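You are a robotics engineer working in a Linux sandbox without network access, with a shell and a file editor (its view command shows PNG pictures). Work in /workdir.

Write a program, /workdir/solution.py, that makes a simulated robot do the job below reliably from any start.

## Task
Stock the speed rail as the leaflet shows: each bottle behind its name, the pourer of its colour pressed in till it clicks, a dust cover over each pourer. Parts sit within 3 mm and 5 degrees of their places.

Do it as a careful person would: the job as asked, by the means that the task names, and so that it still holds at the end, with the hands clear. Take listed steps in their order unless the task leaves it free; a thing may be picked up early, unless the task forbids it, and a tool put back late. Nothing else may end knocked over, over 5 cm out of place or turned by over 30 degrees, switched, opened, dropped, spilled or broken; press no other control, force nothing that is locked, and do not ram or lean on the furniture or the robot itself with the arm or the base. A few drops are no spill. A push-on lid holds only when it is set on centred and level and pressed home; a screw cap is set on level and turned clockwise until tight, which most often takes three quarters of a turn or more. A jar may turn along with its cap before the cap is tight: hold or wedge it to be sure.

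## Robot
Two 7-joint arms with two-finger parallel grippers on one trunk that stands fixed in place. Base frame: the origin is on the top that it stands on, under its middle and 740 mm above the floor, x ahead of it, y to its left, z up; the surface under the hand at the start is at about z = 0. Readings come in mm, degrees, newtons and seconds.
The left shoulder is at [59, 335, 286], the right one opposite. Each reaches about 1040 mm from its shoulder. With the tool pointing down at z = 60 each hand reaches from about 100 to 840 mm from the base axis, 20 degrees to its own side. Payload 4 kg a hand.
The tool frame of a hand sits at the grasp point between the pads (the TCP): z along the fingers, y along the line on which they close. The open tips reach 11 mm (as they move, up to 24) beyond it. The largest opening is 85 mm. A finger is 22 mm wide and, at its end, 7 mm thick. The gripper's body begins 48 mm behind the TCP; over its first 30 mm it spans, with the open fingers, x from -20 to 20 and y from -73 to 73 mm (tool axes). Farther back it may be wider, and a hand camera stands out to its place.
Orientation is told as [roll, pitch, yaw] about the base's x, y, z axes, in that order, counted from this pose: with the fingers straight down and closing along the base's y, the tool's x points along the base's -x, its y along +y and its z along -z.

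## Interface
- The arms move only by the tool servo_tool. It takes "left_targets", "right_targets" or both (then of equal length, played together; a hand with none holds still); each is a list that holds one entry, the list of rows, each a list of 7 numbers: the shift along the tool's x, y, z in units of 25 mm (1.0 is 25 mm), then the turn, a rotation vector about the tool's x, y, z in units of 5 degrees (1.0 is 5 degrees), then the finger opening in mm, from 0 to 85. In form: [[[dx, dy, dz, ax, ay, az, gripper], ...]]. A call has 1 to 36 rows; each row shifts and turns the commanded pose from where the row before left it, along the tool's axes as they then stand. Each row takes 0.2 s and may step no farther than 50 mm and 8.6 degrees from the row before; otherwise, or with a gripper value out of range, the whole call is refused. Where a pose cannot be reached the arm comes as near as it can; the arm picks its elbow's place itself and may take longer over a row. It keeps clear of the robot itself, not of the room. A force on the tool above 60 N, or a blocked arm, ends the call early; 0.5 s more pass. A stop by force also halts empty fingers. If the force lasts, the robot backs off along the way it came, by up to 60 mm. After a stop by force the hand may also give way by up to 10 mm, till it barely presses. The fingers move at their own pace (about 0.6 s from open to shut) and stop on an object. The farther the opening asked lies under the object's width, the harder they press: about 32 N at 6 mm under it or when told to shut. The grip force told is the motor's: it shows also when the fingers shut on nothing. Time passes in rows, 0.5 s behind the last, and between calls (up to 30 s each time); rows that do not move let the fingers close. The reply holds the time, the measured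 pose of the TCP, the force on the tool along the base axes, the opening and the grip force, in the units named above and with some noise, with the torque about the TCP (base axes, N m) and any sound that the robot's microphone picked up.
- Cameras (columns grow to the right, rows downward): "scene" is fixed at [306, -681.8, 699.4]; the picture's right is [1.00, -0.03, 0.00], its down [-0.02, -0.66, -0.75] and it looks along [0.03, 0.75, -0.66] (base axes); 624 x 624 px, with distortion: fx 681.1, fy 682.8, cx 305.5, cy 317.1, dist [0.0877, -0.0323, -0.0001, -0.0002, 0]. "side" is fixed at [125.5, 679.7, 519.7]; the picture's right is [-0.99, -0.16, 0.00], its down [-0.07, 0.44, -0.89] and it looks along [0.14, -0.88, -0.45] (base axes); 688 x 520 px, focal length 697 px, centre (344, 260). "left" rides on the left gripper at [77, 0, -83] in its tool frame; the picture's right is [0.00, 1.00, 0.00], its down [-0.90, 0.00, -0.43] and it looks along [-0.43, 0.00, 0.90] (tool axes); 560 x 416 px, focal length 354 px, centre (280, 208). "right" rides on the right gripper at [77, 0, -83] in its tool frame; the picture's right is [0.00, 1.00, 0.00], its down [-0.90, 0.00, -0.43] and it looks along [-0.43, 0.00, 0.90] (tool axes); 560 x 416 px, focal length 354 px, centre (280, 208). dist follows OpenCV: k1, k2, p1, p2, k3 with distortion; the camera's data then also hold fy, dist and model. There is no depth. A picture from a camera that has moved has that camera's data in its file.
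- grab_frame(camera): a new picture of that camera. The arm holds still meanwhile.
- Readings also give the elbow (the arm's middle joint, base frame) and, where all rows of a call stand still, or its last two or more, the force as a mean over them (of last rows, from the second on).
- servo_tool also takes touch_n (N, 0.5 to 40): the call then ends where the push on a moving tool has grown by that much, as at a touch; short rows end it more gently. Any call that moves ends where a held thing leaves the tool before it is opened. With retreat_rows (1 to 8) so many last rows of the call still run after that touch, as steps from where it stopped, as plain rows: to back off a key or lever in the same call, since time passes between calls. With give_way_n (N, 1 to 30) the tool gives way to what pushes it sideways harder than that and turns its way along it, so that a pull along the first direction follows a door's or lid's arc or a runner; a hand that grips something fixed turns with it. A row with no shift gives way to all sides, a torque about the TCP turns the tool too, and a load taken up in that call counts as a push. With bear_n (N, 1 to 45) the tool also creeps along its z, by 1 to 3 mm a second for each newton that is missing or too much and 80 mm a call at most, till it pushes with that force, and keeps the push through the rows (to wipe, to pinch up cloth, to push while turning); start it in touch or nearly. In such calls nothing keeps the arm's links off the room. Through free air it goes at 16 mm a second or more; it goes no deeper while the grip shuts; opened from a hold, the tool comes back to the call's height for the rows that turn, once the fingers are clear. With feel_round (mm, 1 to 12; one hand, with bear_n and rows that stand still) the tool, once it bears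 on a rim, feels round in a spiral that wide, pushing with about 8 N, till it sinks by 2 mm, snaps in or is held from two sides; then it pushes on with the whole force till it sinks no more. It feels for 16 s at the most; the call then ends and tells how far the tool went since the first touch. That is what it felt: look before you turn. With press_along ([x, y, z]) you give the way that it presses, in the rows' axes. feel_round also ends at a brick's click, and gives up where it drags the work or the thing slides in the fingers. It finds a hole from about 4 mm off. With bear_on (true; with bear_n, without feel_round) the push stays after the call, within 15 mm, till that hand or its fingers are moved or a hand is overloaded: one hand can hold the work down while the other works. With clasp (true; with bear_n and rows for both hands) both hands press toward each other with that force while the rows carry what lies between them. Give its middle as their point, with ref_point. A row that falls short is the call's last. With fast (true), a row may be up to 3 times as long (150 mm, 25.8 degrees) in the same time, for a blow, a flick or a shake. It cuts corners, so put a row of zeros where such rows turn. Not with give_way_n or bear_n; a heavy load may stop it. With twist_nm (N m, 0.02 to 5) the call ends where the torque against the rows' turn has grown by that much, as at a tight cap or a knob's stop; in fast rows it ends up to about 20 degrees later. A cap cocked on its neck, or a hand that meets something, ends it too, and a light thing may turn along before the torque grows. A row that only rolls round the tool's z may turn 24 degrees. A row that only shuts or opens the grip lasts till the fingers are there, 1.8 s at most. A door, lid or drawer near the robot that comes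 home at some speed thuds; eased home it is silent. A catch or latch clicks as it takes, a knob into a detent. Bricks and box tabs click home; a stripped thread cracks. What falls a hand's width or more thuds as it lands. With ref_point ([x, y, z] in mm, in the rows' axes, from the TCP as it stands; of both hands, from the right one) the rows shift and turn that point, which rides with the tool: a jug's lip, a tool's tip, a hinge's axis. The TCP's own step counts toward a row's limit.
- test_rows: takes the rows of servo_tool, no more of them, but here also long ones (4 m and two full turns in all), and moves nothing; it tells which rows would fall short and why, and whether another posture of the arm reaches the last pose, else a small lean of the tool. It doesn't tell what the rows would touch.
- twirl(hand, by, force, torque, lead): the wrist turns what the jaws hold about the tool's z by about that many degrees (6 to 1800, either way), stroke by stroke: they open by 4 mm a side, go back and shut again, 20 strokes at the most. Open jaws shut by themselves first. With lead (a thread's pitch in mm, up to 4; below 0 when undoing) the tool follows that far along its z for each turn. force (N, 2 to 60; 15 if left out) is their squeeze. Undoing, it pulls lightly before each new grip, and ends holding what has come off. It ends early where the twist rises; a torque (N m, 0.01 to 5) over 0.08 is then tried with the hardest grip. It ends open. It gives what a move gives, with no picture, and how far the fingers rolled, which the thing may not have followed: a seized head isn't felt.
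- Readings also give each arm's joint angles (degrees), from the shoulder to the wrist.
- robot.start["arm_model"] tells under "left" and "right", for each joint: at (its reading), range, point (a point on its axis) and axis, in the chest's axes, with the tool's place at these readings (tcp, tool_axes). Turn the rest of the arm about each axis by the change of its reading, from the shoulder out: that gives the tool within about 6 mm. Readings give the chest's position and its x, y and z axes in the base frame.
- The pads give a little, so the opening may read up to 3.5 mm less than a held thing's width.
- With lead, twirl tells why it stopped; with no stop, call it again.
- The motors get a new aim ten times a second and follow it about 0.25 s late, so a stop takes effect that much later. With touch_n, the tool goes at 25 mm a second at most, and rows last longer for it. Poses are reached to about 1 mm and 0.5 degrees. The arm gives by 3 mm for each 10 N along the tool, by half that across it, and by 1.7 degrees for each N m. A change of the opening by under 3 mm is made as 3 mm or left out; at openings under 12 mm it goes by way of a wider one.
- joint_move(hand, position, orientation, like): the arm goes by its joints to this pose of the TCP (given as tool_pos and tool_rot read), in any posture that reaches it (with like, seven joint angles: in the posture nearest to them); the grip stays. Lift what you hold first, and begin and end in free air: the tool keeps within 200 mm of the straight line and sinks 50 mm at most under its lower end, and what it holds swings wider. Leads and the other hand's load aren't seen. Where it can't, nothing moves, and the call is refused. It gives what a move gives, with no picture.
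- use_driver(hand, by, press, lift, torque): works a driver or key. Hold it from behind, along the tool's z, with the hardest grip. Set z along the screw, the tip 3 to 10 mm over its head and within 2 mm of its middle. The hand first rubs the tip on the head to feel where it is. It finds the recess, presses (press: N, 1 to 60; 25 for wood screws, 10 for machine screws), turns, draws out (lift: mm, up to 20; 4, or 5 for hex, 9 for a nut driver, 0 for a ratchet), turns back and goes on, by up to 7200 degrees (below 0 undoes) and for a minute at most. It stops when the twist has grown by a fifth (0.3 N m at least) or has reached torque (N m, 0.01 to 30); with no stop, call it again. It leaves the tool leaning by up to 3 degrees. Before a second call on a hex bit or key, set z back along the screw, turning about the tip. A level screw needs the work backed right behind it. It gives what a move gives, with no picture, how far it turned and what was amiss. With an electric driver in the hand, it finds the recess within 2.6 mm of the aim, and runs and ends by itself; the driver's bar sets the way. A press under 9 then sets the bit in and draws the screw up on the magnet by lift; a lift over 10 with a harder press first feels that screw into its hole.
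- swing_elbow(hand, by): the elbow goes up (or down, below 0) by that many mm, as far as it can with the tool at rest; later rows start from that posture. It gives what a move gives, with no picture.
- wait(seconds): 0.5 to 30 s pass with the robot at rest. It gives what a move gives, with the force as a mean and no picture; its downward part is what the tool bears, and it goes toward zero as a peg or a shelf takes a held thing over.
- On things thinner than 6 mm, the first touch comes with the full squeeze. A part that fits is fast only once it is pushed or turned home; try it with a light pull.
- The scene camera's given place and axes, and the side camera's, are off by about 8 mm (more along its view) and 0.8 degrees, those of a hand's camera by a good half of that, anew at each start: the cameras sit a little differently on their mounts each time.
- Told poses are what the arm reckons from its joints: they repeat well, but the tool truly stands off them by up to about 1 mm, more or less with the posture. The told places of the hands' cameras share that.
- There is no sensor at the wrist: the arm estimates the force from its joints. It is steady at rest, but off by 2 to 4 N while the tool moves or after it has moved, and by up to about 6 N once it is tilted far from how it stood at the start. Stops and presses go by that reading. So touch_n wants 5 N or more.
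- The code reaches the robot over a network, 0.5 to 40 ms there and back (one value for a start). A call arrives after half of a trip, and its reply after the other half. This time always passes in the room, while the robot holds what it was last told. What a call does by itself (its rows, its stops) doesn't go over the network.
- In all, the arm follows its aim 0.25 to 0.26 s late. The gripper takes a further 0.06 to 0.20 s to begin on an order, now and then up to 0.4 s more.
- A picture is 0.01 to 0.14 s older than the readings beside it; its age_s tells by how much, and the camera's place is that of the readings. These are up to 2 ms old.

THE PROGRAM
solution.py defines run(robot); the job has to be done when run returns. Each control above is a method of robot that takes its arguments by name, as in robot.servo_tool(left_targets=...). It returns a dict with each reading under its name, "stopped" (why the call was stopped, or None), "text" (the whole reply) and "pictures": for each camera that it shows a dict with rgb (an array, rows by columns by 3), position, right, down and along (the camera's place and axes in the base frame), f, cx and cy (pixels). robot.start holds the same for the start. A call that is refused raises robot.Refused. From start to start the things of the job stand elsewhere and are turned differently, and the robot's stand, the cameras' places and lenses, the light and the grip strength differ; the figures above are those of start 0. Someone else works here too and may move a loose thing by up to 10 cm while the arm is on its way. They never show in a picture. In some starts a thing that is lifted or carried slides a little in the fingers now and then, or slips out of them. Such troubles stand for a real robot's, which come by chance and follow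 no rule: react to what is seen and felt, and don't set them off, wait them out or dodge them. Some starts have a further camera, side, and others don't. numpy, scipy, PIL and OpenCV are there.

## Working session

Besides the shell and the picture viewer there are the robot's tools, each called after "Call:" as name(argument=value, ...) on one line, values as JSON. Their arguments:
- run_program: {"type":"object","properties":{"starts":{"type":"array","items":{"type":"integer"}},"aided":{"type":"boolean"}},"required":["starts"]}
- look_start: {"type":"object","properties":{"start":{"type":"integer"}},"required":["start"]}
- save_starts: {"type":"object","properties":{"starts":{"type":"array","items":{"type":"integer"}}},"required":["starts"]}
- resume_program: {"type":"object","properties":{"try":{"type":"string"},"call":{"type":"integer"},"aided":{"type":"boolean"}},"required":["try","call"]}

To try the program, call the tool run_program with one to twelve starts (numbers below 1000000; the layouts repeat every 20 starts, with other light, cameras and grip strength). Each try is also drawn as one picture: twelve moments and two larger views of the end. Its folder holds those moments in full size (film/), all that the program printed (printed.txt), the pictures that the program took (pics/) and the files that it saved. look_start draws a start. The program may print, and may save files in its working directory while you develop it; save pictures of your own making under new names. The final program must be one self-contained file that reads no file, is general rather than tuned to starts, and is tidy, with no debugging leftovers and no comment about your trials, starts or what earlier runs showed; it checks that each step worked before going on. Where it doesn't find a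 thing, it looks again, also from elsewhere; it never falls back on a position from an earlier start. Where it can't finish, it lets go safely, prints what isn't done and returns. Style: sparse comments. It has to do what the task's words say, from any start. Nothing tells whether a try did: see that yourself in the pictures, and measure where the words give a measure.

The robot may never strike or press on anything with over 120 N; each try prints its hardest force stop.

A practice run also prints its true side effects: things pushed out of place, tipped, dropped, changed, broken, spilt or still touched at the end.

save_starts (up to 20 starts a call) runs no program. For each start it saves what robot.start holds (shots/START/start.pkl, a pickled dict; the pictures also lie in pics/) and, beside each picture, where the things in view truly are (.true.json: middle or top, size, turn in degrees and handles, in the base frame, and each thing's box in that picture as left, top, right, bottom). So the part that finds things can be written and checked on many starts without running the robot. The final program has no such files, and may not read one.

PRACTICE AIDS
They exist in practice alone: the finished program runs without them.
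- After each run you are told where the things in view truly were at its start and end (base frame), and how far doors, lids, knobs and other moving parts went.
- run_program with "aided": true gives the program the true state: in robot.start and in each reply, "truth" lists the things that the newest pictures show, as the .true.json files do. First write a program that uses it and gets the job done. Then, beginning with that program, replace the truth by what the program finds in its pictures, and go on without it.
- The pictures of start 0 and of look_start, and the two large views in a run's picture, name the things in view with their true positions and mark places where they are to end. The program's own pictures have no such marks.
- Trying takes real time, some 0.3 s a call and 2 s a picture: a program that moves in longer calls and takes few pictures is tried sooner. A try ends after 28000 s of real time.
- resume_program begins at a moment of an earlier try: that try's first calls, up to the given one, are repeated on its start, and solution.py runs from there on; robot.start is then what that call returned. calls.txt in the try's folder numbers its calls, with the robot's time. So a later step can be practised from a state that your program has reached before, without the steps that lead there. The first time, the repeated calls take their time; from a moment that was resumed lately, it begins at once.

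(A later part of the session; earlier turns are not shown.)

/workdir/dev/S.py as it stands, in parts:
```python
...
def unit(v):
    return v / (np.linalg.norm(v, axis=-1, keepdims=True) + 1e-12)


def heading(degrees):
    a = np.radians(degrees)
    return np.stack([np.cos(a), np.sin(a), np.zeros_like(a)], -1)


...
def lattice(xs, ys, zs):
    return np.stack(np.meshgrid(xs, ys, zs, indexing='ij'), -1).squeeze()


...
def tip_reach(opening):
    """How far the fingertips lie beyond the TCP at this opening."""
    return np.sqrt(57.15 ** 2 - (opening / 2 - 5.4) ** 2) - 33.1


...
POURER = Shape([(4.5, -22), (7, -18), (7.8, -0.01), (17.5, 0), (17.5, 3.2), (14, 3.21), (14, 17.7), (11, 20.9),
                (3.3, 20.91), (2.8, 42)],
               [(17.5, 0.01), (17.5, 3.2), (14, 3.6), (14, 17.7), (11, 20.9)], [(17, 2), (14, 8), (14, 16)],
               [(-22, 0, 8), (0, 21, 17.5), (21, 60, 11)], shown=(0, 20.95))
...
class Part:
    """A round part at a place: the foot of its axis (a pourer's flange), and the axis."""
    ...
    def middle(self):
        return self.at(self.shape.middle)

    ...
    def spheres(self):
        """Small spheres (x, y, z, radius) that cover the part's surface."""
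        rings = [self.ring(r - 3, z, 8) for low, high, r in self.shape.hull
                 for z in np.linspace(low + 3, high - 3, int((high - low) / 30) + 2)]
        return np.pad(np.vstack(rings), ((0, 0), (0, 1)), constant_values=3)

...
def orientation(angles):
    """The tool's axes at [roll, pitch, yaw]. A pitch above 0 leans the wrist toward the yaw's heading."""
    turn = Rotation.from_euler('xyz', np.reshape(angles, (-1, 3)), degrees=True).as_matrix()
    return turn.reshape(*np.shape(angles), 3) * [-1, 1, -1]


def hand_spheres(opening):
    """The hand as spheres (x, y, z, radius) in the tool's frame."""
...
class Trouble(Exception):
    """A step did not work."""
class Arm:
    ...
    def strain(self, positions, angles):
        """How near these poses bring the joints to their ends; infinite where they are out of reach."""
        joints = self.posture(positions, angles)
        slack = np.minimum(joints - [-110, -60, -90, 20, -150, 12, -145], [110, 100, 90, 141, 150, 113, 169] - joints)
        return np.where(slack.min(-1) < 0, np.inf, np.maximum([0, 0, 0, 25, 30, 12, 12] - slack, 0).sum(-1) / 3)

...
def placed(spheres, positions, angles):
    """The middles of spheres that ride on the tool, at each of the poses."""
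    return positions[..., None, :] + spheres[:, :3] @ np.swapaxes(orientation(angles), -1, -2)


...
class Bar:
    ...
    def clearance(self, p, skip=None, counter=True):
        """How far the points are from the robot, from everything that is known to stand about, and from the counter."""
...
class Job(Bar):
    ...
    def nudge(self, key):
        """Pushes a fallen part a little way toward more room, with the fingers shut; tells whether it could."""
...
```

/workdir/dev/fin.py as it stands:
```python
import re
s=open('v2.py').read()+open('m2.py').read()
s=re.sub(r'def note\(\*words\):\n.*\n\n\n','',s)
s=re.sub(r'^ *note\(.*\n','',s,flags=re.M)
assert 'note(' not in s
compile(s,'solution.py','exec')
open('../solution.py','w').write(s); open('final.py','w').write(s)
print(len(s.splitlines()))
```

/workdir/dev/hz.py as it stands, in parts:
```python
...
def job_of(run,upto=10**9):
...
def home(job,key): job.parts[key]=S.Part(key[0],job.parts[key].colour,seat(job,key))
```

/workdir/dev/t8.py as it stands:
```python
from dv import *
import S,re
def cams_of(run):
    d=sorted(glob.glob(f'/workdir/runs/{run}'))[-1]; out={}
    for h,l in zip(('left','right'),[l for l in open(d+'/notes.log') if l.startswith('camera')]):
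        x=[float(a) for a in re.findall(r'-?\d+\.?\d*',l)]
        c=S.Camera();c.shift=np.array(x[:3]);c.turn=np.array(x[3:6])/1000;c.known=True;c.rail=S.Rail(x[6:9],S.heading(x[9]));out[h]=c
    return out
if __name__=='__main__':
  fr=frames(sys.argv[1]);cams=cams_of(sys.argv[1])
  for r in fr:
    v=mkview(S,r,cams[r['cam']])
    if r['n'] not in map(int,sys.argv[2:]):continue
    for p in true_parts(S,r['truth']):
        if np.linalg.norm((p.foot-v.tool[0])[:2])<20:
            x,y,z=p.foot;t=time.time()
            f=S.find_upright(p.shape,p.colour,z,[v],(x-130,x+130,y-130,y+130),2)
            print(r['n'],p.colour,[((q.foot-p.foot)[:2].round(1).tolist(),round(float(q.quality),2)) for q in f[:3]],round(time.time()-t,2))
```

View /workdir/runs/027_start44/film.png

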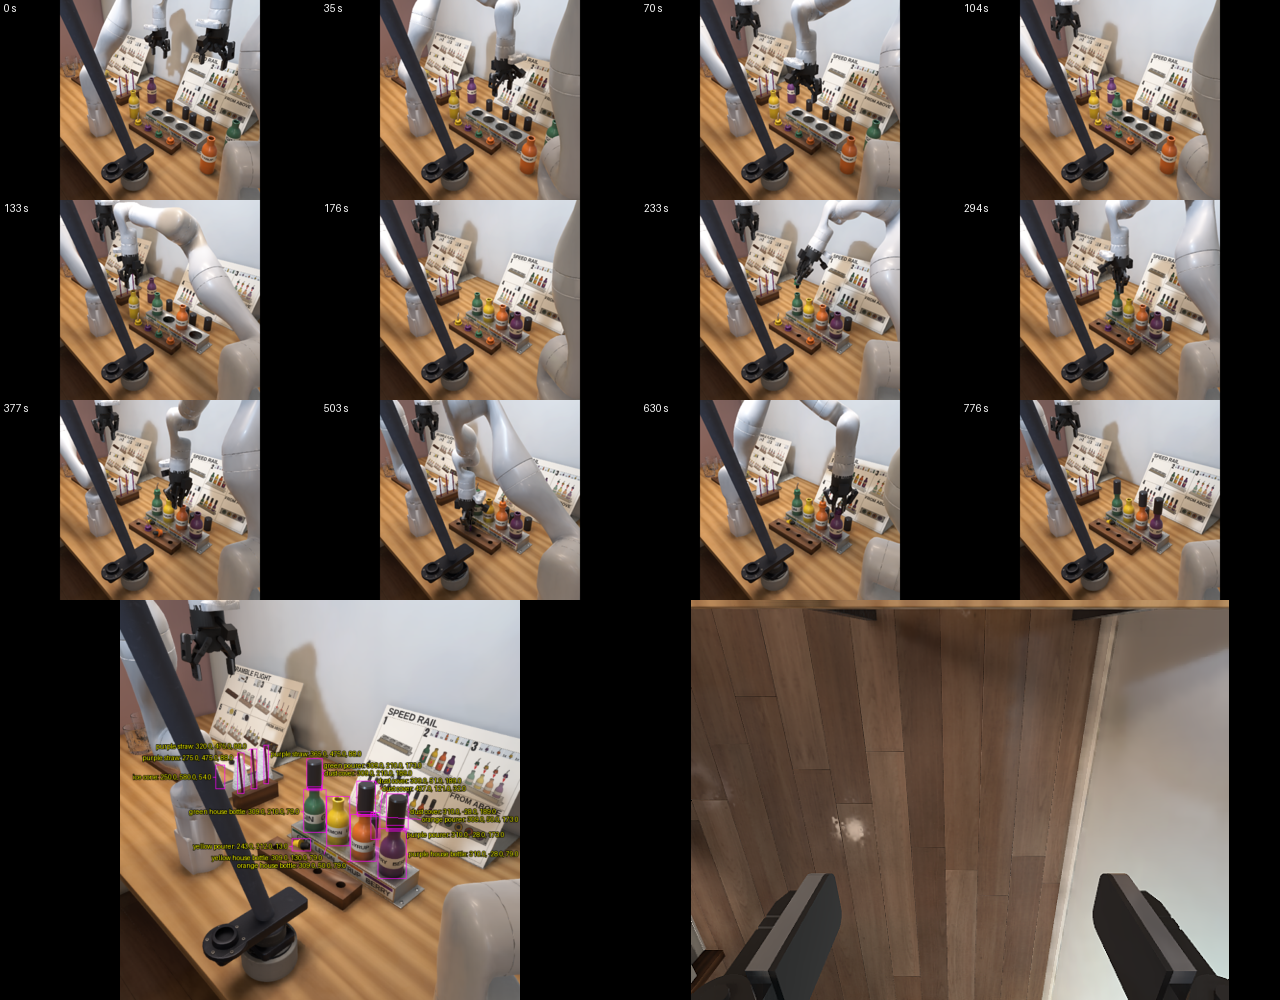

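```bash
cd /workdir/dev && cat hz.py; cat > t45.py <<'E'
from hz import *
N=[];S.note=lambda *a:N.append(a)
def trav(*a,**k): raise S.Trouble('x')
for run,c,mid,b in [('027_start44','yellow',(246,205,14.5),34),('027_start47','yellow',(294,5,15),13),('027_start50','green',(296,-38,15),-29)]:
  job,fr,cams=job_of(run);job.travel=trav
  for cc in S.HUES:
    home(job,(S.BOTTLE,cc)); home(job,(S.POURER,cc))
  key=(S.POURER,c); job.home.discard(key)
  print(run,job.block,job.rail.foot)
  for bb in (b,b+180):
    ax=S.unit(S.heading(bb)-S.UP*.26);p=S.Part(S.POURER,c,np.array(mid)-S.POURER.middle*ax,ax);job.parts[key]=p
    job.nudge(key);print(N[-1])
    pts=p.spheres()[:,:3];tips=np.r_[p.middle[:2],16]
    for way in (job.rail.axis,-job.rail.axis):
      track = tips + np.linspace(((pts - tips) @ way).min() - 17, 35, 4)[:, None] * way
      for arm in job.arms:
        angles = S.lattice(0.0, np.arange(-30, 31, 3.0), np.arange(-90, 361, 15.0) * arm.sign).reshape(-1, 3)
        stroke = track[:, None] - S.tip_reach(0) * S.orientation(angles)[..., 2]
        sp=S.hand_spheres(0)
        g=np.array([job.clearance(S.placed(sp,pos,angles),key)-sp[:,3] for pos in stroke]).min(0)
        st=np.max([arm.strain(pos,angles)+arm.strain(pos+S.UP*78,angles) for pos in stroke],0)
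        gg=np.where(np.isfinite(st),g.min(-1),-99);k=gg.argmax()
        print('  ',way.round(),arm.side,angles[k],round(gg[k],1),sp[g[k].argmin()],round(st[k],1))
E
python t45.py
```

```text
from dv import *
import S,os
from t8 import cams_of
S.note=lambda *a:None
class Fake:
    def __init__(s,k): s.start=pickle.load(open(f'/workdir/shots/{k%20}/start.pkl','rb'))
def job_of(run,upto=10**9):
    k=int(run.split('start')[1]);job=S.Job(Fake(k));cams=cams_of(run);fr=frames(run)
    for arm in job.arms:
        arm.camera=cams[arm.side];arm.rail=cams[arm.side].rail;arm.reply=dict(arm.reply);arm.reply[arm.side+'_tool_pos']=arm.rest[0];arm.reply[arm.side+'_tool_rot']=arm.rest[1];arm.angles=arm.rest[1]
    job.rail=job.arms[1].rail
    job.views=[mkview(S,r,cams[r['cam']]) for r in fr if r["n"]<36 and r['cam']!='scene']
    job.leaflet=S.find_leaflet(job.rail,job.views);job.names=list(S.HUES);cov=[]
    for r in fr:
        if r["n"]>35: break
        for p in true_parts(S,r['truth']):
            if p.shape is not S.COVER: job.parts[p.shape,p.colour]=p
            elif all(np.linalg.norm(p.foot-c.foot)>9 for c in cov): cov.append(p)
    for i,c in enumerate(sorted(cov,key=lambda p:-p.foot[1])): job.parts[S.COVER,i]=c
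    row=np.array([p.foot for p in job.others() if p.shape is S.POURER]);job.block=row.mean(0)*[1,1,.5],np.linalg.svd(row-row.mean(0))[2][0]
    return job,fr,cams
def seat(job,key):
    i=key[1] if key[0] is S.COVER else job.names.index(key[1])
    return np.r_[job.rail.well(i)[:2],S.SEAT_HEIGHT[key[0]]]
def home(job,key): job.parts[key]=S.Part(key[0],job.parts[key].colour,seat(job,key))
027_start44 (array([201., 121.,  15.]), array([-0.07,  1.  , -0.  ])) [310.8  89.8  44. ]
('nudge', np.float64(inf), 'left', np.float64(-90.03), array([246.03, 265.99,  36.61]), array([  0., -30., -90.]))
   [-0. -1.  0.] left [  0. -30.  75.] -18.7 [  0. -50. -65.  22.] 14.2
   [-0. -1.  0.] right [  0. -15.  -0.] 0.6 [ 6.   -4.    9.79  5.  ] 0.0
   [ 0.  1. -0.] left [  0. -27.  75.] -20.1 [  0. -50. -65.  22.] 13.8
   [ 0.  1. -0.] right [  0. -15.  -0.] 0.5 [ 6.   -4.    9.79  5.  ] 0.0
('nudge', np.float64(inf), 'left', np.float64(-90.03000000000002), array([246.02, 253.62,  36.61]), array([  0., -30., -90.]))
   [-0. -1.  0.] left [  0. -27.  75.] -19.6 [  0. -50. -65.  22.] 14.0
   [-0. -1.  0.] right [  0. -15.  -0.] 0.6 [ 6.   -4.    9.79  5.  ] 0.0
   [ 0.  1. -0.] left [  0. -30.  75.] -20.9 [  0. -50. -65.  22.] 12.8
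   [ 0.  1. -0.] right [  0. -12.  30.] -0.3 [6.   4.   9.79 5.  ] 0.0
027_start47 (array([230.,  -3.,  15.]), array([0.06, 1.  , 0.  ])) [360.3  -9.3  44. ]
('nudge', np.float64(41.97875333596613), 'right', np.float64(89.71000000000001), array([287.47, -23.47,  38.63]), array([  0., -18., -30.]))
   [-0. -1.  0.] left [  0. -18.   0.] 11.6 [ 6.    4.   -0.21  5.  ] 10.5
   [-0. -1.  0.] right [  0. -18.  -0.] 11.6 [ 6.    4.   -0.21  5.  ] 9.1
   [ 0.  1. -0.] left [  0. -18.   0.] 11.6 [ 6.    4.   -0.21  5.  ] 10.5
   [ 0.  1. -0.] right [  0. -18.  -0.] 11.6 [ 6.    4.   -0.21  5.  ] 8.7
('nudge', np.float64(41.97493175833473), 'right', np.float64(89.71000000000002), array([287.46, -26.08,  38.63]), array([  0., -18., -30.]))
   [-0. -1.  0.] left [  0. -18.   0.] 11.8 [ 6.    4.   -0.21  5.  ] 10.1
   [-0. -1.  0.] right [  0. -18.  -0.] 11.8 [ 6.    4.   -0.21  5.  ] 9.1
   [ 0.  1. -0.] left [  0. -18.   0.] 11.6 [ 6.    4.   -0.21  5.  ] 10.5
   [ 0.  1. -0.] right [  0. -18.  -0.] 11.6 [ 6.    4.   -0.21  5.  ] 9.1
027_start50 (array([229. ,  -1.5,  15. ]), array([-0.12,  0.99, -0.  ])) [359.5 -10.3  44. ]
('nudge', np.float64(42.214252617169244), 'left', np.float64(-90.18), array([288.76,  -3.25,  38.63]), array([  0., -18.,   0.]))
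   [-0. -1.  0.] left [  0. -18.   0.] 8.2 [ 6.   -4.   -0.21  5.  ] 4.5
   [-0. -1.  0.] right [  0. -18.  -0.] 8.2 [ 6.   -4.   -0.21  5.  ] 14.5
   [ 0.  1. -0.] left [  0. -18.   0.] 7.1 [ 6.   -4.   -0.21  5.  ] 4.5
   [ 0.  1. -0.] right [  0. -18.  -0.] 7.1 [ 6.   -4.   -0.21  5.  ] 15.7
('nudge', np.float64(41.98937147606251), 'left', np.float64(-90.17999999999999), array([288.79,   7.73,  38.63]), array([  0., -18.,   0.]))
   [-0. -1.  0.] left [  0. -18.   0.] 8.2 [ 6.   -4.   -0.21  5.  ] 6.0
   [-0. -1.  0.] right [  0. -18.  -0.] 8.2 [ 6.   -4.   -0.21  5.  ] 14.5
   [ 0.  1. -0.] left [  0. -18.   0.] 8.2 [ 6.   -4.   -0.21  5.  ] 4.5
   [ 0.  1. -0.] right [  0. -18.  -0.] 8.2 [ 6.   -4.   -0.21  5.  ] 14.5
```

```bash
cd /workdir/dev && python fin.py && cd .. && awk 'length>120' solution.py | wc -l; grep -n "open(\|INJECT\|note(\|truth\|pickle\|print(" solution.py; python -m pyflakes solution.py 2>&1 | head; python - <<'E'
import ast,re
s=open('/workdir/solution.py').read();t=ast.parse(s)
names=[n.name for n in ast.walk(t) if isinstance(n,(ast.FunctionDef,ast.ClassDef))]
names+=[x.id for n in t.body if isinstance(n,ast.Assign) for tg in n.targets for x in ast.walk(tg) if isinstance(x,ast.Name)]
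print([n for n in set(names) if len(re.findall(r'\b'+n+r'\b',s))<2])
for f in ast.walk(t):
    if isinstance(f,ast.FunctionDef):
        st={x.id for x in ast.walk(f) if isinstance(x,ast.Name) and isinstance(x.ctx,ast.Store)}|{a.arg for a in f.args.args}
        ld={x.id for x in ast.walk(f) if isinstance(x,ast.Name) and isinstance(x.ctx,ast.Load)}
        if st-ld-{'_','self'}: print(f.name,st-ld-{'_','self'})
E
grep -n "#" solution.py; grep -n -B3 -A3 "^# -.* arms" solution.py; md5sum solution.py
```

```text
1500
0
1500:        print('Not done:', line)
python3.13: No module named pyflakes
[]
14:# For each colour: the hues at which it fades in and out, and the least saturation at each of them.
80:# ---------------------------------------------------------------- pictures
174:# ---------------------------------------------------------------- models
308:# ---------------------------------------------------------------- fitting models to pictures
463:# ---------------------------------------------------------------- finding things
682:# ---------------------------------------------------------------- arms
857:# ---------------------------------------------------------------- the bar
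861:SEEN = 0.36  # the least share of a part's edges that a picture must bear out
863:# The ways a part may stand: the height of its foot, and whether its axis points up or down.
1122:# ---------------------------------------------------------------- the job
1128:# How to move a part: the hand, its angles and opening for taking it, and where, at what yaw and how it is set down.
1224:            if turn is not None:  # a spout that points at the camera is hard to read
1477:            for index in 2 * places:  # a second round for parts that others were in the way of
679-    return max(fits)[2]
680-
681-
682:# ---------------------------------------------------------------- arms
683-
684-UPPER_ARM, FOREARM, WRIST_TO_TCP = 420.8, 314.3, 309.5
685-
ba24e3586e9814d6a70f05a7a6ce1481  solution.py
```

Call:
run_program(starts=[70,71,72,73,74,75,76,77,78,79,80,81])

```text
start 70: the program ran to its end; ended at 375 s after 228 calls; force stops 0; side effects: none; picture: runs/028_start70/film.png
truly, at the start (base frame, mm): green house bottle middle [425.0, -307.0, 75.0], turned -146.0 degrees; dust cover middle [454.0, 166.0, 32.0], turned -79.0 degrees; yellow house bottle middle [261.0, 231.0, 75.0], turned -25.0 degrees; dust cover middle [483.0, 99.0, 32.0], turned 43.0 degrees; orange house bottle middle [233.0, -203.0, 75.0], turned -101.0 degrees; dust cover middle [464.0, -1.0, 32.0], turned -70.0 degrees; purple house bottle middle [379.0, 260.0, 75.0], turned 68.0 degrees; dust cover middle [486.0, -129.0, 32.0], turned -109.0 degrees; green pourer middle [233.0, -34.0, 49.0], turned -43.0 degrees; yellow pourer middle [217.0, 97.0, 49.0], turned 22.0 degrees; orange pourer middle [240.0, -100.0, 49.0], turned 87.0 degrees; purple pourer middle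 [225.0, 31.0, 49.0], turned 152.0 degrees; purple straw middle [415.0, 375.0, 88.0], turned -90.0 degrees; purple straw middle [370.0, 375.0, 88.0], turned -90.0 degrees; purple straw middle [325.0, 375.0, 88.0], turned -90.0 degrees; leaflet middle [641.0, -2.0, 133.0], turned -91.0 degrees
truly, at the end (base frame, mm): green house bottle middle [359.0, 110.0, 79.0], turned -146.0 degrees; dust cover middle [359.0, 110.0, 189.0], turned -5.0 degrees; yellow house bottle middle [359.0, 29.0, 79.0], turned -24.0 degrees; dust cover middle [359.0, 29.0, 189.0], turned 44.0 degrees; orange house bottle middle [359.0, -50.0, 79.0], turned -101.0 degrees; dust cover middle [359.0, -49.0, 189.0], turned 29.0 degrees; purple house bottle middle [359.0, -131.0, 79.0], turned 68.0 degrees; dust cover middle [359.0, -130.0, 189.0], turned -105.0 degrees; green pourer middle [359.0, 110.0, 173.0], turned -92.0 degrees; yellow pourer middle [359.0, 29.0, 173.0], turned -90.0 degrees; orange pourer middle [359.0, -50.0, 173.0], turned -89.0 degrees; purple pourer middle [359.0, -131.0, 173.0], turned -89.0 degrees; purple straw middle [325.0, 375.0, 88.0], turned -90.0 degrees; purple straw middle [370.0, 375.0, 88.0], turned -90.0 degrees; ice cone middle [300.0, 480.0, 54.0], turned -90.0 degrees; purple straw middle [415.0, 375.0, 88.0], turned -90.0 degrees

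start 71: the program ran to its end; ended at 361 s after 224 calls; force stops 0; side effects: none; picture: runs/028_start71/film.png
truly, at the start (base frame, mm): green house bottle middle [448.0, -274.0, 75.0], turned -9.0 degrees; dust cover middle [470.0, 210.0, 32.0], turned -80.0 degrees; yellow house bottle middle [233.0, 295.0, 75.0], turned 143.0 degrees; dust cover middle [501.0, 116.0, 32.0], turned -121.0 degrees; orange house bottle middle [182.0, -211.0, 75.0], turned -88.0 degrees; dust cover middle [491.0, 35.0, 32.0], turned 59.0 degrees; purple house bottle middle [507.0, 324.0, 75.0], turned 177.0 degrees; dust cover middle [490.0, -120.0, 32.0], turned -59.0 degrees; green pourer middle [262.0, 52.0, 49.0], turned -47.0 degrees; yellow pourer middle [254.0, 184.0, 49.0], turned 18.0 degrees; orange pourer middle [265.0, -14.0, 49.0], turned 83.0 degrees; purple pourer middle [258.0, 118.0, 49.0], turned 148.0 degrees; purple straw middle [370.0, 425.0, 88.0], turned -90.0 degrees; purple straw middle [325.0, 425.0, 88.0], turned -90.0 degrees; purple straw middle [415.0, 425.0, 88.0], turned -90.0 degrees; leaflet middle [650.0, 24.0, 133.0], turned -90.0 degrees
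truly, at the end (base frame, mm): green house bottle middle [359.0, 159.0, 79.0], turned -9.0 degrees; dust cover middle [359.0, 159.0, 189.0], turned -79.0 degrees; yellow house bottle middle [359.0, 79.0, 79.0], turned 143.0 degrees; dust cover middle [360.0, 79.0, 189.0], turned -151.0 degrees; orange house bottle middle [359.0, -1.0, 79.0], turned -89.0 degrees; dust cover middle [359.0, -1.0, 189.0], turned 44.0 degrees; purple house bottle middle [360.0, -80.0, 79.0], turned 177.0 degrees; dust cover middle [360.0, -80.0, 189.0], turned -59.0 degrees; green pourer middle [359.0, 159.0, 173.0], turned -90.0 degrees; yellow pourer middle [359.0, 79.0, 173.0], turned -90.0 degrees; orange pourer middle [359.0, -1.0, 173.0], turned -90.0 degrees; purple pourer middle [360.0, -80.0, 173.0], turned -90.0 degrees; purple straw middle [325.0, 425.0, 88.0], turned -90.0 degrees; purple straw middle [370.0, 425.0, 88.0], turned -90.0 degrees; purple straw middle [415.0, 425.0, 88.0], turned -90.0 degrees; ice cone middle [300.0, 530.0, 54.0], turned -90.0 degrees

start 72: the program ran to its end; ended at 356 s after 229 calls; force stops 0; side effects: none; picture: runs/028_start72/film.png
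truly, at the start (base frame, mm): green house bottle middle [481.0, -241.0, 75.0], turned -89.0 degrees; dust cover middle [474.0, 127.0, 32.0], turned 60.0 degrees; yellow house bottle middle [305.0, 286.0, 75.0], turned -114.0 degrees; dust cover middle [484.0, 54.0, 32.0], turned -60.0 degrees; orange house bottle middle [422.0, -312.0, 75.0], turned -87.0 degrees; dust cover middle [491.0, -16.0, 32.0], turned -86.0 degrees; purple house bottle middle [441.0, 240.0, 75.0], turned -54.0 degrees; dust cover middle [456.0, -144.0, 32.0], turned -84.0 degrees; green pourer middle [222.0, -55.0, 49.0], turned -31.0 degrees; yellow pourer middle [178.0, 69.0, 49.0], turned 34.0 degrees; orange pourer middle [244.0, -118.0, 49.0], turned 99.0 degrees; purple pourer middle [200.0, 7.0, 49.0], turned 164.0 degrees; purple straw middle [415.0, 375.0, 88.0], turned -90.0 degrees; purple straw middle [370.0, 375.0, 88.0], turned -90.0 degrees; purple straw middle [325.0, 375.0, 88.0], turned -90.0 degrees; straw block middle [370.0, 375.0, 24.0], turned 0.0 degrees
truly, at the end (base frame, mm): green house bottle middle [359.0, 110.0, 79.0], turned -87.0 degrees; dust cover middle [359.0, 110.0, 189.0], turned 75.0 degrees; yellow house bottle middle [361.0, 29.0, 79.0], turned -129.0 degrees; dust cover middle [360.0, 28.0, 189.0], turned -59.0 degrees; orange house bottle middle [359.0, -49.0, 79.0], turned -87.0 degrees; dust cover middle [360.0, -49.0, 189.0], turned -55.0 degrees; purple house bottle middle [359.0, -130.0, 79.0], turned -54.0 degrees; dust cover middle [359.0, -130.0, 189.0], turned -69.0 degrees; green pourer middle [359.0, 110.0, 173.0], turned -90.0 degrees; yellow pourer middle [361.0, 29.0, 173.0], turned -90.0 degrees; orange pourer middle [359.0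, -49.0, 173.0], turned -91.0 degrees; purple pourer middle [359.0, -130.0, 173.0], turned -91.0 degrees; purple straw middle [325.0, 375.0, 88.0], turned -90.0 degrees; purple straw middle [370.0, 375.0, 88.0], turned -90.0 degrees; ice cone middle [300.0, 480.0, 54.0], turned -90.0 degrees; purple straw middle [415.0, 375.0, 88.0], turned -90.0 degrees

start 73: the program ran to its end; ended at 387 s after 229 calls; force stops 0; side effects: none; picture: runs/028_start73/film.png
truly, at the start (base frame, mm): green house bottle middle [390.0, -314.0, 75.0], turned -83.0 degrees; dust cover middle [453.0, 134.0, 32.0], turned -87.0 degrees; yellow house bottle middle [305.0, 235.0, 75.0], turned -6.0 degrees; dust cover middle [451.0, 13.0, 32.0], turned -50.0 degrees; orange house bottle middle [197.0, -260.0, 75.0], turned -76.0 degrees; dust cover middle [443.0, -47.0, 32.0], turned -85.0 degrees; purple house bottle middle [425.0, 280.0, 75.0], turned -90.0 degrees; dust cover middle [474.0, -129.0, 32.0], turned -169.0 degrees; green pourer middle [228.0, 22.0, 49.0], turned -42.0 degrees; yellow pourer middle [209.0, 152.0, 49.0], turned 23.0 degrees; orange pourer middle [237.0, -44.0, 49.0], turned 88.0 degrees; purple pourer middle [218.0, 87.0, 49.0], turned 153.0 degrees; purple straw middle [415.0, 375.0, 88.0], turned -90.0 degrees; purple straw middle [370.0, 375.0, 88.0], turned -90.0 degrees; purple straw middle [325.0, 375.0, 88.0], turned -90.0 degrees; leaflet middle [634.0, -29.0, 133.0], turned -92.0 degrees
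truly, at the end (base frame, mm): green house bottle middle [360.0, 109.0, 79.0], turned -83.0 degrees; dust cover middle [359.0, 109.0, 189.0], turned -83.0 degrees; yellow house bottle middle [360.0, 29.0, 79.0], turned -6.0 degrees; dust cover middle [360.0, 29.0, 189.0], turned -34.0 degrees; orange house bottle middle [359.0, -51.0, 79.0], turned -76.0 degrees; dust cover middle [359.0, -51.0, 189.0], turned -85.0 degrees; purple house bottle middle [360.0, -130.0, 79.0], turned -90.0 degrees; dust cover middle [360.0, -130.0, 189.0], turned -169.0 degrees; green pourer middle [360.0, 109.0, 173.0], turned -90.0 degrees; yellow pourer middle [360.0, 29.0, 173.0], turned -90.0 degrees; orange pourer middle [359.0, -51.0, 173.0], turned -91.0 degrees; purple pourer middle [360.0, -130.0, 173.0], turned -91.0 degrees; purple straw middle [325.0, 375.0, 88.0], turned -90.0 degrees; purple straw middle [370.0, 375.0, 88.0], turned -90.0 degrees; ice cone middle [300.0, 480.0, 54.0], turned -90.0 degrees; purple straw middle [415.0, 375.0, 88.0], turned -90.0 degrees

start 74: the program ran to its end; ended at 376 s after 230 calls; force stops 0; side effects: none; picture: runs/028_start74/film.png
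truly, at the start (base frame, mm): green house bottle middle [430.0, -298.0, 75.0], turned 166.0 degrees; dust cover middle [474.0, 61.0, 32.0], turned -96.0 degrees; yellow house bottle middle [170.0, 88.0, 75.0], turned -78.0 degrees; dust cover middle [449.0, -31.0, 32.0], turned -90.0 degrees; orange house bottle middle [260.0, -321.0, 75.0], turned -71.0 degrees; dust cover middle [464.0, -106.0, 32.0], turned -75.0 degrees; purple house bottle middle [349.0, 198.0, 75.0], turned -83.0 degrees; dust cover middle [462.0, -213.0, 32.0], turned -102.0 degrees; green pourer middle [222.0, -143.0, 49.0], turned -65.0 degrees; yellow pourer middle [257.0, -16.0, 49.0], turned 0.0 degrees; orange pourer middle [205.0, -207.0, 49.0], turned 65.0 degrees; purple pourer middle [239.0, -79.0, 49.0], turned 130.0 degrees; purple straw middle [370.0, 325.0, 88.0], turned -90.0 degrees; purple straw middle [325.0, 325.0, 88.0], turned -90.0 degrees; purple straw middle [415.0, 325.0, 88.0], turned -90.0 degrees; leaflet middle [616.0, -53.0, 133.0], turned -89.0 degrees
truly, at the end (base frame, mm): green house bottle middle [359.0, 61.0, 79.0], turned 166.0 degrees; dust cover middle [360.0, 60.0, 189.0], turned -96.0 degrees; yellow house bottle middle [359.0, -21.0, 79.0], turned -79.0 degrees; dust cover middle [359.0, -21.0, 189.0], turned -75.0 degrees; orange house bottle middle [359.0, -100.0, 79.0], turned -26.0 degrees; dust cover middle [359.0, -101.0, 189.0], turned -44.0 degrees; purple house bottle middle [360.0, -180.0, 79.0], turned -88.0 degrees; dust cover middle [361.0, -180.0, 189.0], turned -102.0 degrees; green pourer middle [359.0, 61.0, 173.0], turned -90.0 degrees; yellow pourer middle [359.0, -21.0, 173.0], turned -90.0 degrees; orange pourer middle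 [359.0, -100.0, 173.0], turned -91.0 degrees; purple pourer middle [360.0, -180.0, 173.0], turned -90.0 degrees; purple straw middle [325.0, 325.0, 88.0], turned -90.0 degrees; ice cone middle [300.0, 430.0, 54.0], turned -90.0 degrees; purple straw middle [370.0, 325.0, 88.0], turned -90.0 degrees; ice cone middle [390.0, 430.0, 54.0], turned -20.0 degrees

start 75: the program ran to its end; ended at 358 s after 230 calls; force stops 0; side effects: none; picture: runs/028_start75/film.png
truly, at the start (base frame, mm): green house bottle middle [479.0, -292.0, 75.0], turned -17.0 degrees; dust cover middle [485.0, 83.0, 32.0], turned -1.0 degrees; yellow house bottle middle [302.0, 237.0, 75.0], turned -121.0 degrees; dust cover middle [457.0, -22.0, 32.0], turned -91.0 degrees; orange house bottle middle [362.0, -345.0, 75.0], turned -61.0 degrees; dust cover middle [487.0, -95.0, 32.0], turned -57.0 degrees; purple house bottle middle [402.0, 209.0, 75.0], turned -32.0 degrees; dust cover middle [453.0, -188.0, 32.0], turned 163.0 degrees; green pourer middle [210.0, -100.0, 49.0], turned -55.0 degrees; yellow pourer middle [221.0, 32.0, 49.0], turned 10.0 degrees; orange pourer middle [205.0, -166.0, 49.0], turned 75.0 degrees; purple pourer middle [215.0, -34.0, 49.0], turned 140.0 degrees; leaflet middle [638.0, -69.0, 133.0], turned -87.0 degrees; purple straw middle [370.0, 325.0, 88.0], turned -90.0 degrees; purple straw middle [325.0, 325.0, 88.0], turned -90.0 degrees; purple straw middle [415.0, 325.0, 88.0], turned -90.0 degrees
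truly, at the end (base frame, mm): green house bottle middle [359.0, 60.0, 79.0], turned -18.0 degrees; dust cover middle [360.0, 60.0, 189.0], turned -16.0 degrees; yellow house bottle middle [360.0, -20.0, 79.0], turned -135.0 degrees; dust cover middle [361.0, -20.0, 189.0], turned -91.0 degrees; orange house bottle middle [359.0, -99.0, 79.0], turned -62.0 degrees; dust cover middle [359.0, -99.0, 189.0], turned -58.0 degrees; purple house bottle middle [359.0, -180.0, 79.0], turned -33.0 degrees; dust cover middle [359.0, -181.0, 189.0], turned 102.0 degrees; green pourer middle [359.0, 60.0, 173.0], turned -91.0 degrees; yellow pourer middle [360.0, -20.0, 173.0], turned -89.0 degrees; orange pourer middle [359.0, -99.0, 173.0], turned -90.0 degrees; purple pourer middle [359.0, -180.0, 173.0], turned -91.0 degrees; purple straw middle [325.0, 325.0, 88.0], turned -90.0 degrees; ice cone middle [300.0, 430.0, 54.0], turned -90.0 degrees; purple straw middle [370.0, 325.0, 88.0], turned -90.0 degrees; ice cone middle [390.0, 430.0, 54.0], turned -20.0 degrees

start 76: the program ran to its end; ended at 374 s after 225 calls; force stops 0; side effects: none; picture: runs/028_start76/film.png
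truly, at the start (base frame, mm): green house bottle middle [292.0, -259.0, 75.0], turned -116.0 degrees; dust cover middle [374.0, 111.0, 32.0], turned -115.0 degrees; yellow house bottle middle [78.0, 232.0, 75.0], turned -83.0 degrees; dust cover middle [365.0, 11.0, 32.0], turned -85.0 degrees; orange house bottle middle [199.0, -279.0, 75.0], turned -45.0 degrees; dust cover middle [377.0, -50.0, 32.0], turned -82.0 degrees; purple house bottle middle [406.0, 249.0, 75.0], turned -99.0 degrees; dust cover middle [368.0, -141.0, 32.0], turned -94.0 degrees; green pourer middle [112.0, -57.0, 49.0], turned -62.0 degrees; yellow pourer middle [139.0, 72.0, 49.0], turned 3.0 degrees; orange pourer middle [98.0, -121.0, 49.0], turned 68.0 degrees; purple pourer middle [125.0, 8.0, 49.0], turned 133.0 degrees; leaflet middle [547.0, -63.0, 133.0], turned -91.0 degrees; purple straw middle [315.0, 375.0, 88.0], turned -90.0 degrees; purple straw middle [270.0, 375.0, 88.0], turned -90.0 degrees; purple straw middle [225.0, 375.0, 88.0], turned -90.0 degrees
truly, at the end (base frame, mm): green house bottle middle [259.0, 111.0, 79.0], turned -117.0 degrees; dust cover middle [259.0, 111.0, 189.0], turned -115.0 degrees; yellow house bottle middle [259.0, 29.0, 79.0], turned 36.0 degrees; dust cover middle [259.0, 28.0, 189.0], turned -145.0 degrees; orange house bottle middle [259.0, -49.0, 79.0], turned -45.0 degrees; dust cover middle [259.0, -50.0, 189.0], turned -82.0 degrees; purple house bottle middle [259.0, -129.0, 79.0], turned -97.0 degrees; dust cover middle [259.0, -129.0, 189.0], turned -93.0 degrees; green pourer middle [259.0, 111.0, 173.0], turned -89.0 degrees; yellow pourer middle [259.0, 29.0, 173.0], turned -89.0 degrees; orange pourer middle [259.0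, -49.0, 173.0], turned -92.0 degrees; purple pourer middle [259.0, -129.0, 173.0], turned -88.0 degrees; purple straw middle [270.0, 375.0, 88.0], turned -90.0 degrees; purple straw middle [225.0, 375.0, 88.0], turned -90.0 degrees; purple straw middle [315.0, 375.0, 88.0], turned -90.0 degrees; ice cone middle [290.0, 480.0, 54.0], turned -20.0 degrees

start 77: the program ran to its end; ended at 351 s after 227 calls; force stops 0; side effects: none; picture: runs/028_start77/film.png
truly, at the start (base frame, mm): green house bottle middle [451.0, -450.0, 75.0], turned -108.0 degrees; dust cover middle [452.0, 16.0, 32.0], turned -121.0 degrees; yellow house bottle middle [237.0, 143.0, 75.0], turned -110.0 degrees; dust cover middle [502.0, -82.0, 32.0], turned -46.0 degrees; orange house bottle middle [286.0, -359.0, 75.0], turned 140.0 degrees; dust cover middle [454.0, -158.0, 32.0], turned -110.0 degrees; purple house bottle middle [473.0, 119.0, 75.0], turned -23.0 degrees; dust cover middle [455.0, -265.0, 32.0], turned -113.0 degrees; green pourer middle [211.0, -134.0, 49.0], turned -44.0 degrees; yellow pourer middle [198.0, -3.0, 49.0], turned 21.0 degrees; orange pourer middle [218.0, -200.0, 49.0], turned 86.0 degrees; purple pourer middle [205.0, -68.0, 49.0], turned 151.0 degrees; purple straw middle [370.0, 275.0, 88.0], turned -90.0 degrees; purple straw middle [325.0, 275.0, 88.0], turned -90.0 degrees; purple straw middle [415.0, 275.0, 88.0], turned -90.0 degrees; leaflet middle [649.0, -79.0, 133.0], turned -89.0 degrees
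truly, at the end (base frame, mm): green house bottle middle [360.0, 10.0, 79.0], turned -108.0 degrees; dust cover middle [360.0, 10.0, 189.0], turned -121.0 degrees; yellow house bottle middle [359.0, -69.0, 79.0], turned -111.0 degrees; dust cover middle [359.0, -69.0, 189.0], turned -46.0 degrees; orange house bottle middle [359.0, -150.0, 79.0], turned 138.0 degrees; dust cover middle [359.0, -150.0, 189.0], turned -110.0 degrees; purple house bottle middle [360.0, -231.0, 79.0], turned -23.0 degrees; dust cover middle [360.0, -230.0, 189.0], turned -83.0 degrees; green pourer middle [360.0, 10.0, 173.0], turned -90.0 degrees; yellow pourer middle [359.0, -69.0, 173.0], turned -91.0 degrees; orange pourer middle [359.0, -150.0, 173.0], turned -90.0 degrees; purple pourer middle [360.0, -231.0, 173.0], turned -89.0 degrees; ice cone middle [300.0, 380.0, 54.0], turned -90.0 degrees; purple straw middle [325.0, 275.0, 88.0], turned -90.0 degrees; ice cone middle [390.0, 380.0, 54.0], turned -20.0 degrees; purple straw middle [370.0, 275.0, 88.0], turned -90.0 degrees

start 78: the program ran to its end; ended at 374 s after 228 calls; force stops 0; side effects: none; picture: runs/028_start78/film.png
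truly, at the start (base frame, mm): green house bottle middle [462.0, -277.0, 75.0], turned -168.0 degrees; dust cover middle [477.0, 144.0, 32.0], turned -84.0 degrees; yellow house bottle middle [276.0, 260.0, 75.0], turned -105.0 degrees; dust cover middle [449.0, 75.0, 32.0], turned -102.0 degrees; orange house bottle middle [223.0, -208.0, 75.0], turned -57.0 degrees; dust cover middle [453.0, -66.0, 32.0], turned 171.0 degrees; purple house bottle middle [391.0, 257.0, 75.0], turned -120.0 degrees; dust cover middle [453.0, -161.0, 32.0], turned -102.0 degrees; green pourer middle [246.0, 27.0, 49.0], turned -52.0 degrees; yellow pourer middle [250.0, 159.0, 49.0], turned 13.0 degrees; orange pourer middle [244.0, -39.0, 49.0], turned 78.0 degrees; purple pourer middle [248.0, 93.0, 49.0], turned 143.0 degrees; purple straw middle [415.0, 375.0, 88.0], turned -90.0 degrees; purple straw middle [370.0, 375.0, 88.0], turned -90.0 degrees; purple straw middle [325.0, 375.0, 88.0], turned -90.0 degrees; straw block middle [370.0, 375.0, 24.0], turned 0.0 degrees
truly, at the end (base frame, mm): green house bottle middle [359.0, 109.0, 79.0], turned -167.0 degrees; dust cover middle [359.0, 109.0, 189.0], turned -128.0 degrees; yellow house bottle middle [359.0, 29.0, 79.0], turned -106.0 degrees; dust cover middle [359.0, 28.0, 189.0], turned -102.0 degrees; orange house bottle middle [359.0, -50.0, 79.0], turned -56.0 degrees; dust cover middle [359.0, -50.0, 189.0], turned 171.0 degrees; purple house bottle middle [360.0, -130.0, 79.0], turned -120.0 degrees; dust cover middle [360.0, -130.0, 189.0], turned -87.0 degrees; green pourer middle [359.0, 109.0, 173.0], turned -90.0 degrees; yellow pourer middle [359.0, 29.0, 173.0], turned -91.0 degrees; orange pourer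 middle [359.0, -50.0, 173.0], turned -89.0 degrees; purple pourer middle [360.0, -130.0, 173.0], turned -91.0 degrees; purple straw middle [325.0, 375.0, 88.0], turned -90.0 degrees; purple straw middle [370.0, 375.0, 88.0], turned -90.0 degrees; ice cone middle [300.0, 480.0, 54.0], turned -90.0 degrees; purple straw middle [415.0, 375.0, 88.0], turned -90.0 degrees

start 79: the program ran to its end; ended at 383 s after 238 calls; force stops 0; side effects: none; picture: runs/028_start79/film.png
truly, at the start (base frame, mm): green house bottle middle [456.0, -211.0, 75.0], turned -116.0 degrees; dust cover middle [492.0, 116.0, 32.0], turned -96.0 degrees; yellow house bottle middle [264.0, 260.0, 75.0], turned -80.0 degrees; dust cover middle [451.0, 20.0, 32.0], turned -63.0 degrees; orange house bottle middle [247.0, -153.0, 75.0], turned 104.0 degrees; dust cover middle [462.0, -65.0, 32.0], turned -79.0 degrees; purple house bottle middle [411.0, 266.0, 75.0], turned -91.0 degrees; dust cover middle [452.0, -138.0, 32.0], turned -88.0 degrees; green pourer middle [234.0, 34.0, 49.0], turned -47.0 degrees; yellow pourer middle [228.0, 166.0, 49.0], turned 18.0 degrees; orange pourer middle [237.0, -32.0, 49.0], turned 83.0 degrees; purple pourer middle [231.0, 100.0, 49.0], turned 148.0 degrees; purple straw middle [415.0, 375.0, 88.0], turned -90.0 degrees; purple straw middle [370.0, 375.0, 88.0], turned -90.0 degrees; purple straw middle [325.0, 375.0, 88.0], turned -90.0 degrees; straw block middle [370.0, 375.0, 24.0], turned 0.0 degrees
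truly, at the end (base frame, mm): green house bottle middle [359.0, 109.0, 79.0], turned -116.0 degrees; dust cover middle [359.0, 109.0, 189.0], turned -97.0 degrees; yellow house bottle middle [360.0, 28.0, 79.0], turned -84.0 degrees; dust cover middle [360.0, 29.0, 189.0], turned -48.0 degrees; orange house bottle middle [359.0, -51.0, 79.0], turned 99.0 degrees; dust cover middle [360.0, -51.0, 189.0], turned -80.0 degrees; purple house bottle middle [359.0, -130.0, 79.0], turned -89.0 degrees; dust cover middle [360.0, -129.0, 189.0], turned -88.0 degrees; green pourer middle [359.0, 109.0, 173.0], turned -91.0 degrees; yellow pourer middle [360.0, 28.0, 173.0], turned -90.0 degrees; orange pourer middle [359.0, -51.0, 173.0], turned -91.0 degrees; purple pourer middle [359.0, -130.0, 173.0], turned -91.0 degrees; purple straw middle [325.0, 375.0, 88.0], turned -90.0 degrees; purple straw middle [370.0, 375.0, 88.0], turned -90.0 degrees; ice cone middle [300.0, 480.0, 54.0], turned -90.0 degrees; purple straw middle [415.0, 375.0, 88.0], turned -90.0 degrees

start 80: the program ran to its end; ended at 378 s after 243 calls; force stops 0; side effects: none; picture: runs/028_start80/film.png
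truly, at the start (base frame, mm): green house bottle middle [403.0, -329.0, 75.0], turned -120.0 degrees; dust cover middle [453.0, 99.0, 32.0], turned -67.0 degrees; yellow house bottle middle [291.0, 208.0, 75.0], turned -131.0 degrees; dust cover middle [445.0, -39.0, 32.0], turned -82.0 degrees; orange house bottle middle [309.0, -335.0, 75.0], turned 83.0 degrees; dust cover middle [450.0, -108.0, 32.0], turned -112.0 degrees; purple house bottle middle [374.0, 239.0, 75.0], turned -179.0 degrees; dust cover middle [480.0, -205.0, 32.0], turned -108.0 degrees; green pourer middle [226.0, -46.0, 49.0], turned -53.0 degrees; yellow pourer middle [233.0, 86.0, 49.0], turned 12.0 degrees; orange pourer middle [222.0, -112.0, 49.0], turned 77.0 degrees; purple pourer middle [229.0, 20.0, 49.0], turned 142.0 degrees; purple straw middle [415.0, 325.0, 88.0], turned -90.0 degrees; purple straw middle [370.0, 325.0, 88.0], turned -90.0 degrees; purple straw middle [325.0, 325.0, 88.0], turned -90.0 degrees; leaflet middle [628.0, -76.0, 133.0], turned -91.0 degrees
truly, at the end (base frame, mm): green house bottle middle [359.0, 59.0, 79.0], turned -109.0 degrees; dust cover middle [359.0, 59.0, 189.0], turned -97.0 degrees; yellow house bottle middle [359.0, -20.0, 79.0], turned -153.0 degrees; dust cover middle [359.0, -20.0, 189.0], turned -67.0 degrees; orange house bottle middle [359.0, -100.0, 79.0], turned 82.0 degrees; dust cover middle [359.0, -100.0, 189.0], turned -112.0 degrees; purple house bottle middle [360.0, -179.0, 79.0], turned -178.0 degrees; dust cover middle [360.0, -179.0, 189.0], turned -108.0 degrees; green pourer middle [359.0, 59.0, 173.0], turned -89.0 degrees; yellow pourer middle [359.0, -20.0, 173.0], turned -91.0 degrees; orange pourer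 middle [359.0, -100.0, 173.0], turned -90.0 degrees; purple pourer middle [360.0, -179.0, 173.0], turned -91.0 degrees; purple straw middle [325.0, 325.0, 88.0], turned -90.0 degrees; ice cone middle [300.0, 430.0, 54.0], turned -90.0 degrees; purple straw middle [370.0, 325.0, 88.0], turned -90.0 degrees; ice cone middle [390.0, 430.0, 54.0], turned -20.0 degrees

start 81: the program ran to its end; ended at 437 s after 276 calls; force stops 0; side effects: none; picture: runs/028_start81/film.png
truly, at the start (base frame, mm): green house bottle middle [410.0, -321.0, 75.0], turned 22.0 degrees; dust cover middle [422.0, 53.0, 32.0], turned -153.0 degrees; yellow house bottle middle [200.0, 168.0, 75.0], turned -95.0 degrees; dust cover middle [443.0, -36.0, 32.0], turned -96.0 degrees; orange house bottle middle [285.0, -338.0, 75.0], turned 144.0 degrees; dust cover middle [425.0, -109.0, 32.0], turned -95.0 degrees; purple house bottle middle [415.0, 164.0, 75.0], turned -85.0 degrees; dust cover middle [413.0, -223.0, 32.0], turned -75.0 degrees; green pourer middle [171.0, -118.0, 49.0], turned -39.0 degrees; yellow pourer middle [147.0, 12.0, 49.0], turned 26.0 degrees; orange pourer middle [183.0, -183.0, 49.0], turned 91.0 degrees; purple pourer middle [159.0, -53.0, 49.0], turned 156.0 degrees; purple straw middle [365.0, 325.0, 88.0], turned -90.0 degrees; leaflet middle [582.0, -64.0, 133.0], turned -88.0 degrees; purple straw middle [320.0, 325.0, 88.0], turned -90.0 degrees; purple straw middle [275.0, 325.0, 88.0], turned -90.0 degrees
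truly, at the end (base frame, mm): green house bottle middle [310.0, 59.0, 79.0], turned 22.0 degrees; dust cover middle [311.0, 60.0, 189.0], turned -122.0 degrees; yellow house bottle middle [310.0, -21.0, 79.0], turned -104.0 degrees; dust cover middle [311.0, -21.0, 189.0], turned -96.0 degrees; orange house bottle middle [310.0, -100.0, 79.0], turned 150.0 degrees; dust cover middle [310.0, -101.0, 189.0], turned -94.0 degrees; purple house bottle middle [310.0, -180.0, 79.0], turned -85.0 degrees; dust cover middle [310.0, -180.0, 189.0], turned -45.0 degrees; green pourer middle [310.0, 59.0, 173.0], turned -91.0 degrees; yellow pourer middle [310.0, -21.0, 173.0], turned -90.0 degrees; orange pourer middle [310.0, -100.0, 173.0], turned -90.0 degrees; purple pourer middle [310.0, -180.0, 173.0], turned -91.0 degrees; purple straw middle [275.0, 325.0, 88.0], turned -90.0 degrees; purple straw middle [320.0, 325.0, 88.0], turned -90.0 degrees; ice cone middle [250.0, 430.0, 54.0], turned -90.0 degrees; purple straw middle [365.0, 325.0, 88.0], turned -90.0 degrees
```

```bash
cd /workdir/runs; ls 028_start81 | head; head -5 028_start81/calls.txt | cut -c1-250; for d in 028_*; do echo "$d printed:[$(cat $d/printed.txt | head -c 200)] snaps $(grep -ci snap $d/calls.txt) thud $(grep -ci thud $d/calls.txt) left $(grep -ci 'left the tool' $d/calls.txt)"; done
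```

```text
calls.txt
film
film.png
pics
printed.txt
solution.py
1 1.2 s servo_tool
2 4.2 s joint_move
3 5.6 s servo_tool
4 10.5 s joint_move
5 14.2 s servo_tool
028_start70 printed:[] snaps 0 thud 0 left 0
028_start71 printed:[] snaps 0 thud 0 left 0
028_start72 printed:[] snaps 0 thud 0 left 0
028_start73 printed:[] snaps 0 thud 0 left 0
028_start74 printed:[] snaps 0 thud 0 left 0
028_start75 printed:[] snaps 0 thud 0 left 0
028_start76 printed:[] snaps 0 thud 0 left 0
028_start77 printed:[] snaps 0 thud 0 left 0
028_start78 printed:[] snaps 0 thud 0 left 0
028_start79 printed:[] snaps 0 thud 0 left 0
028_start80 printed:[] snaps 0 thud 0 left 0
028_start81 printed:[] snaps 0 thud 0 left 0
```

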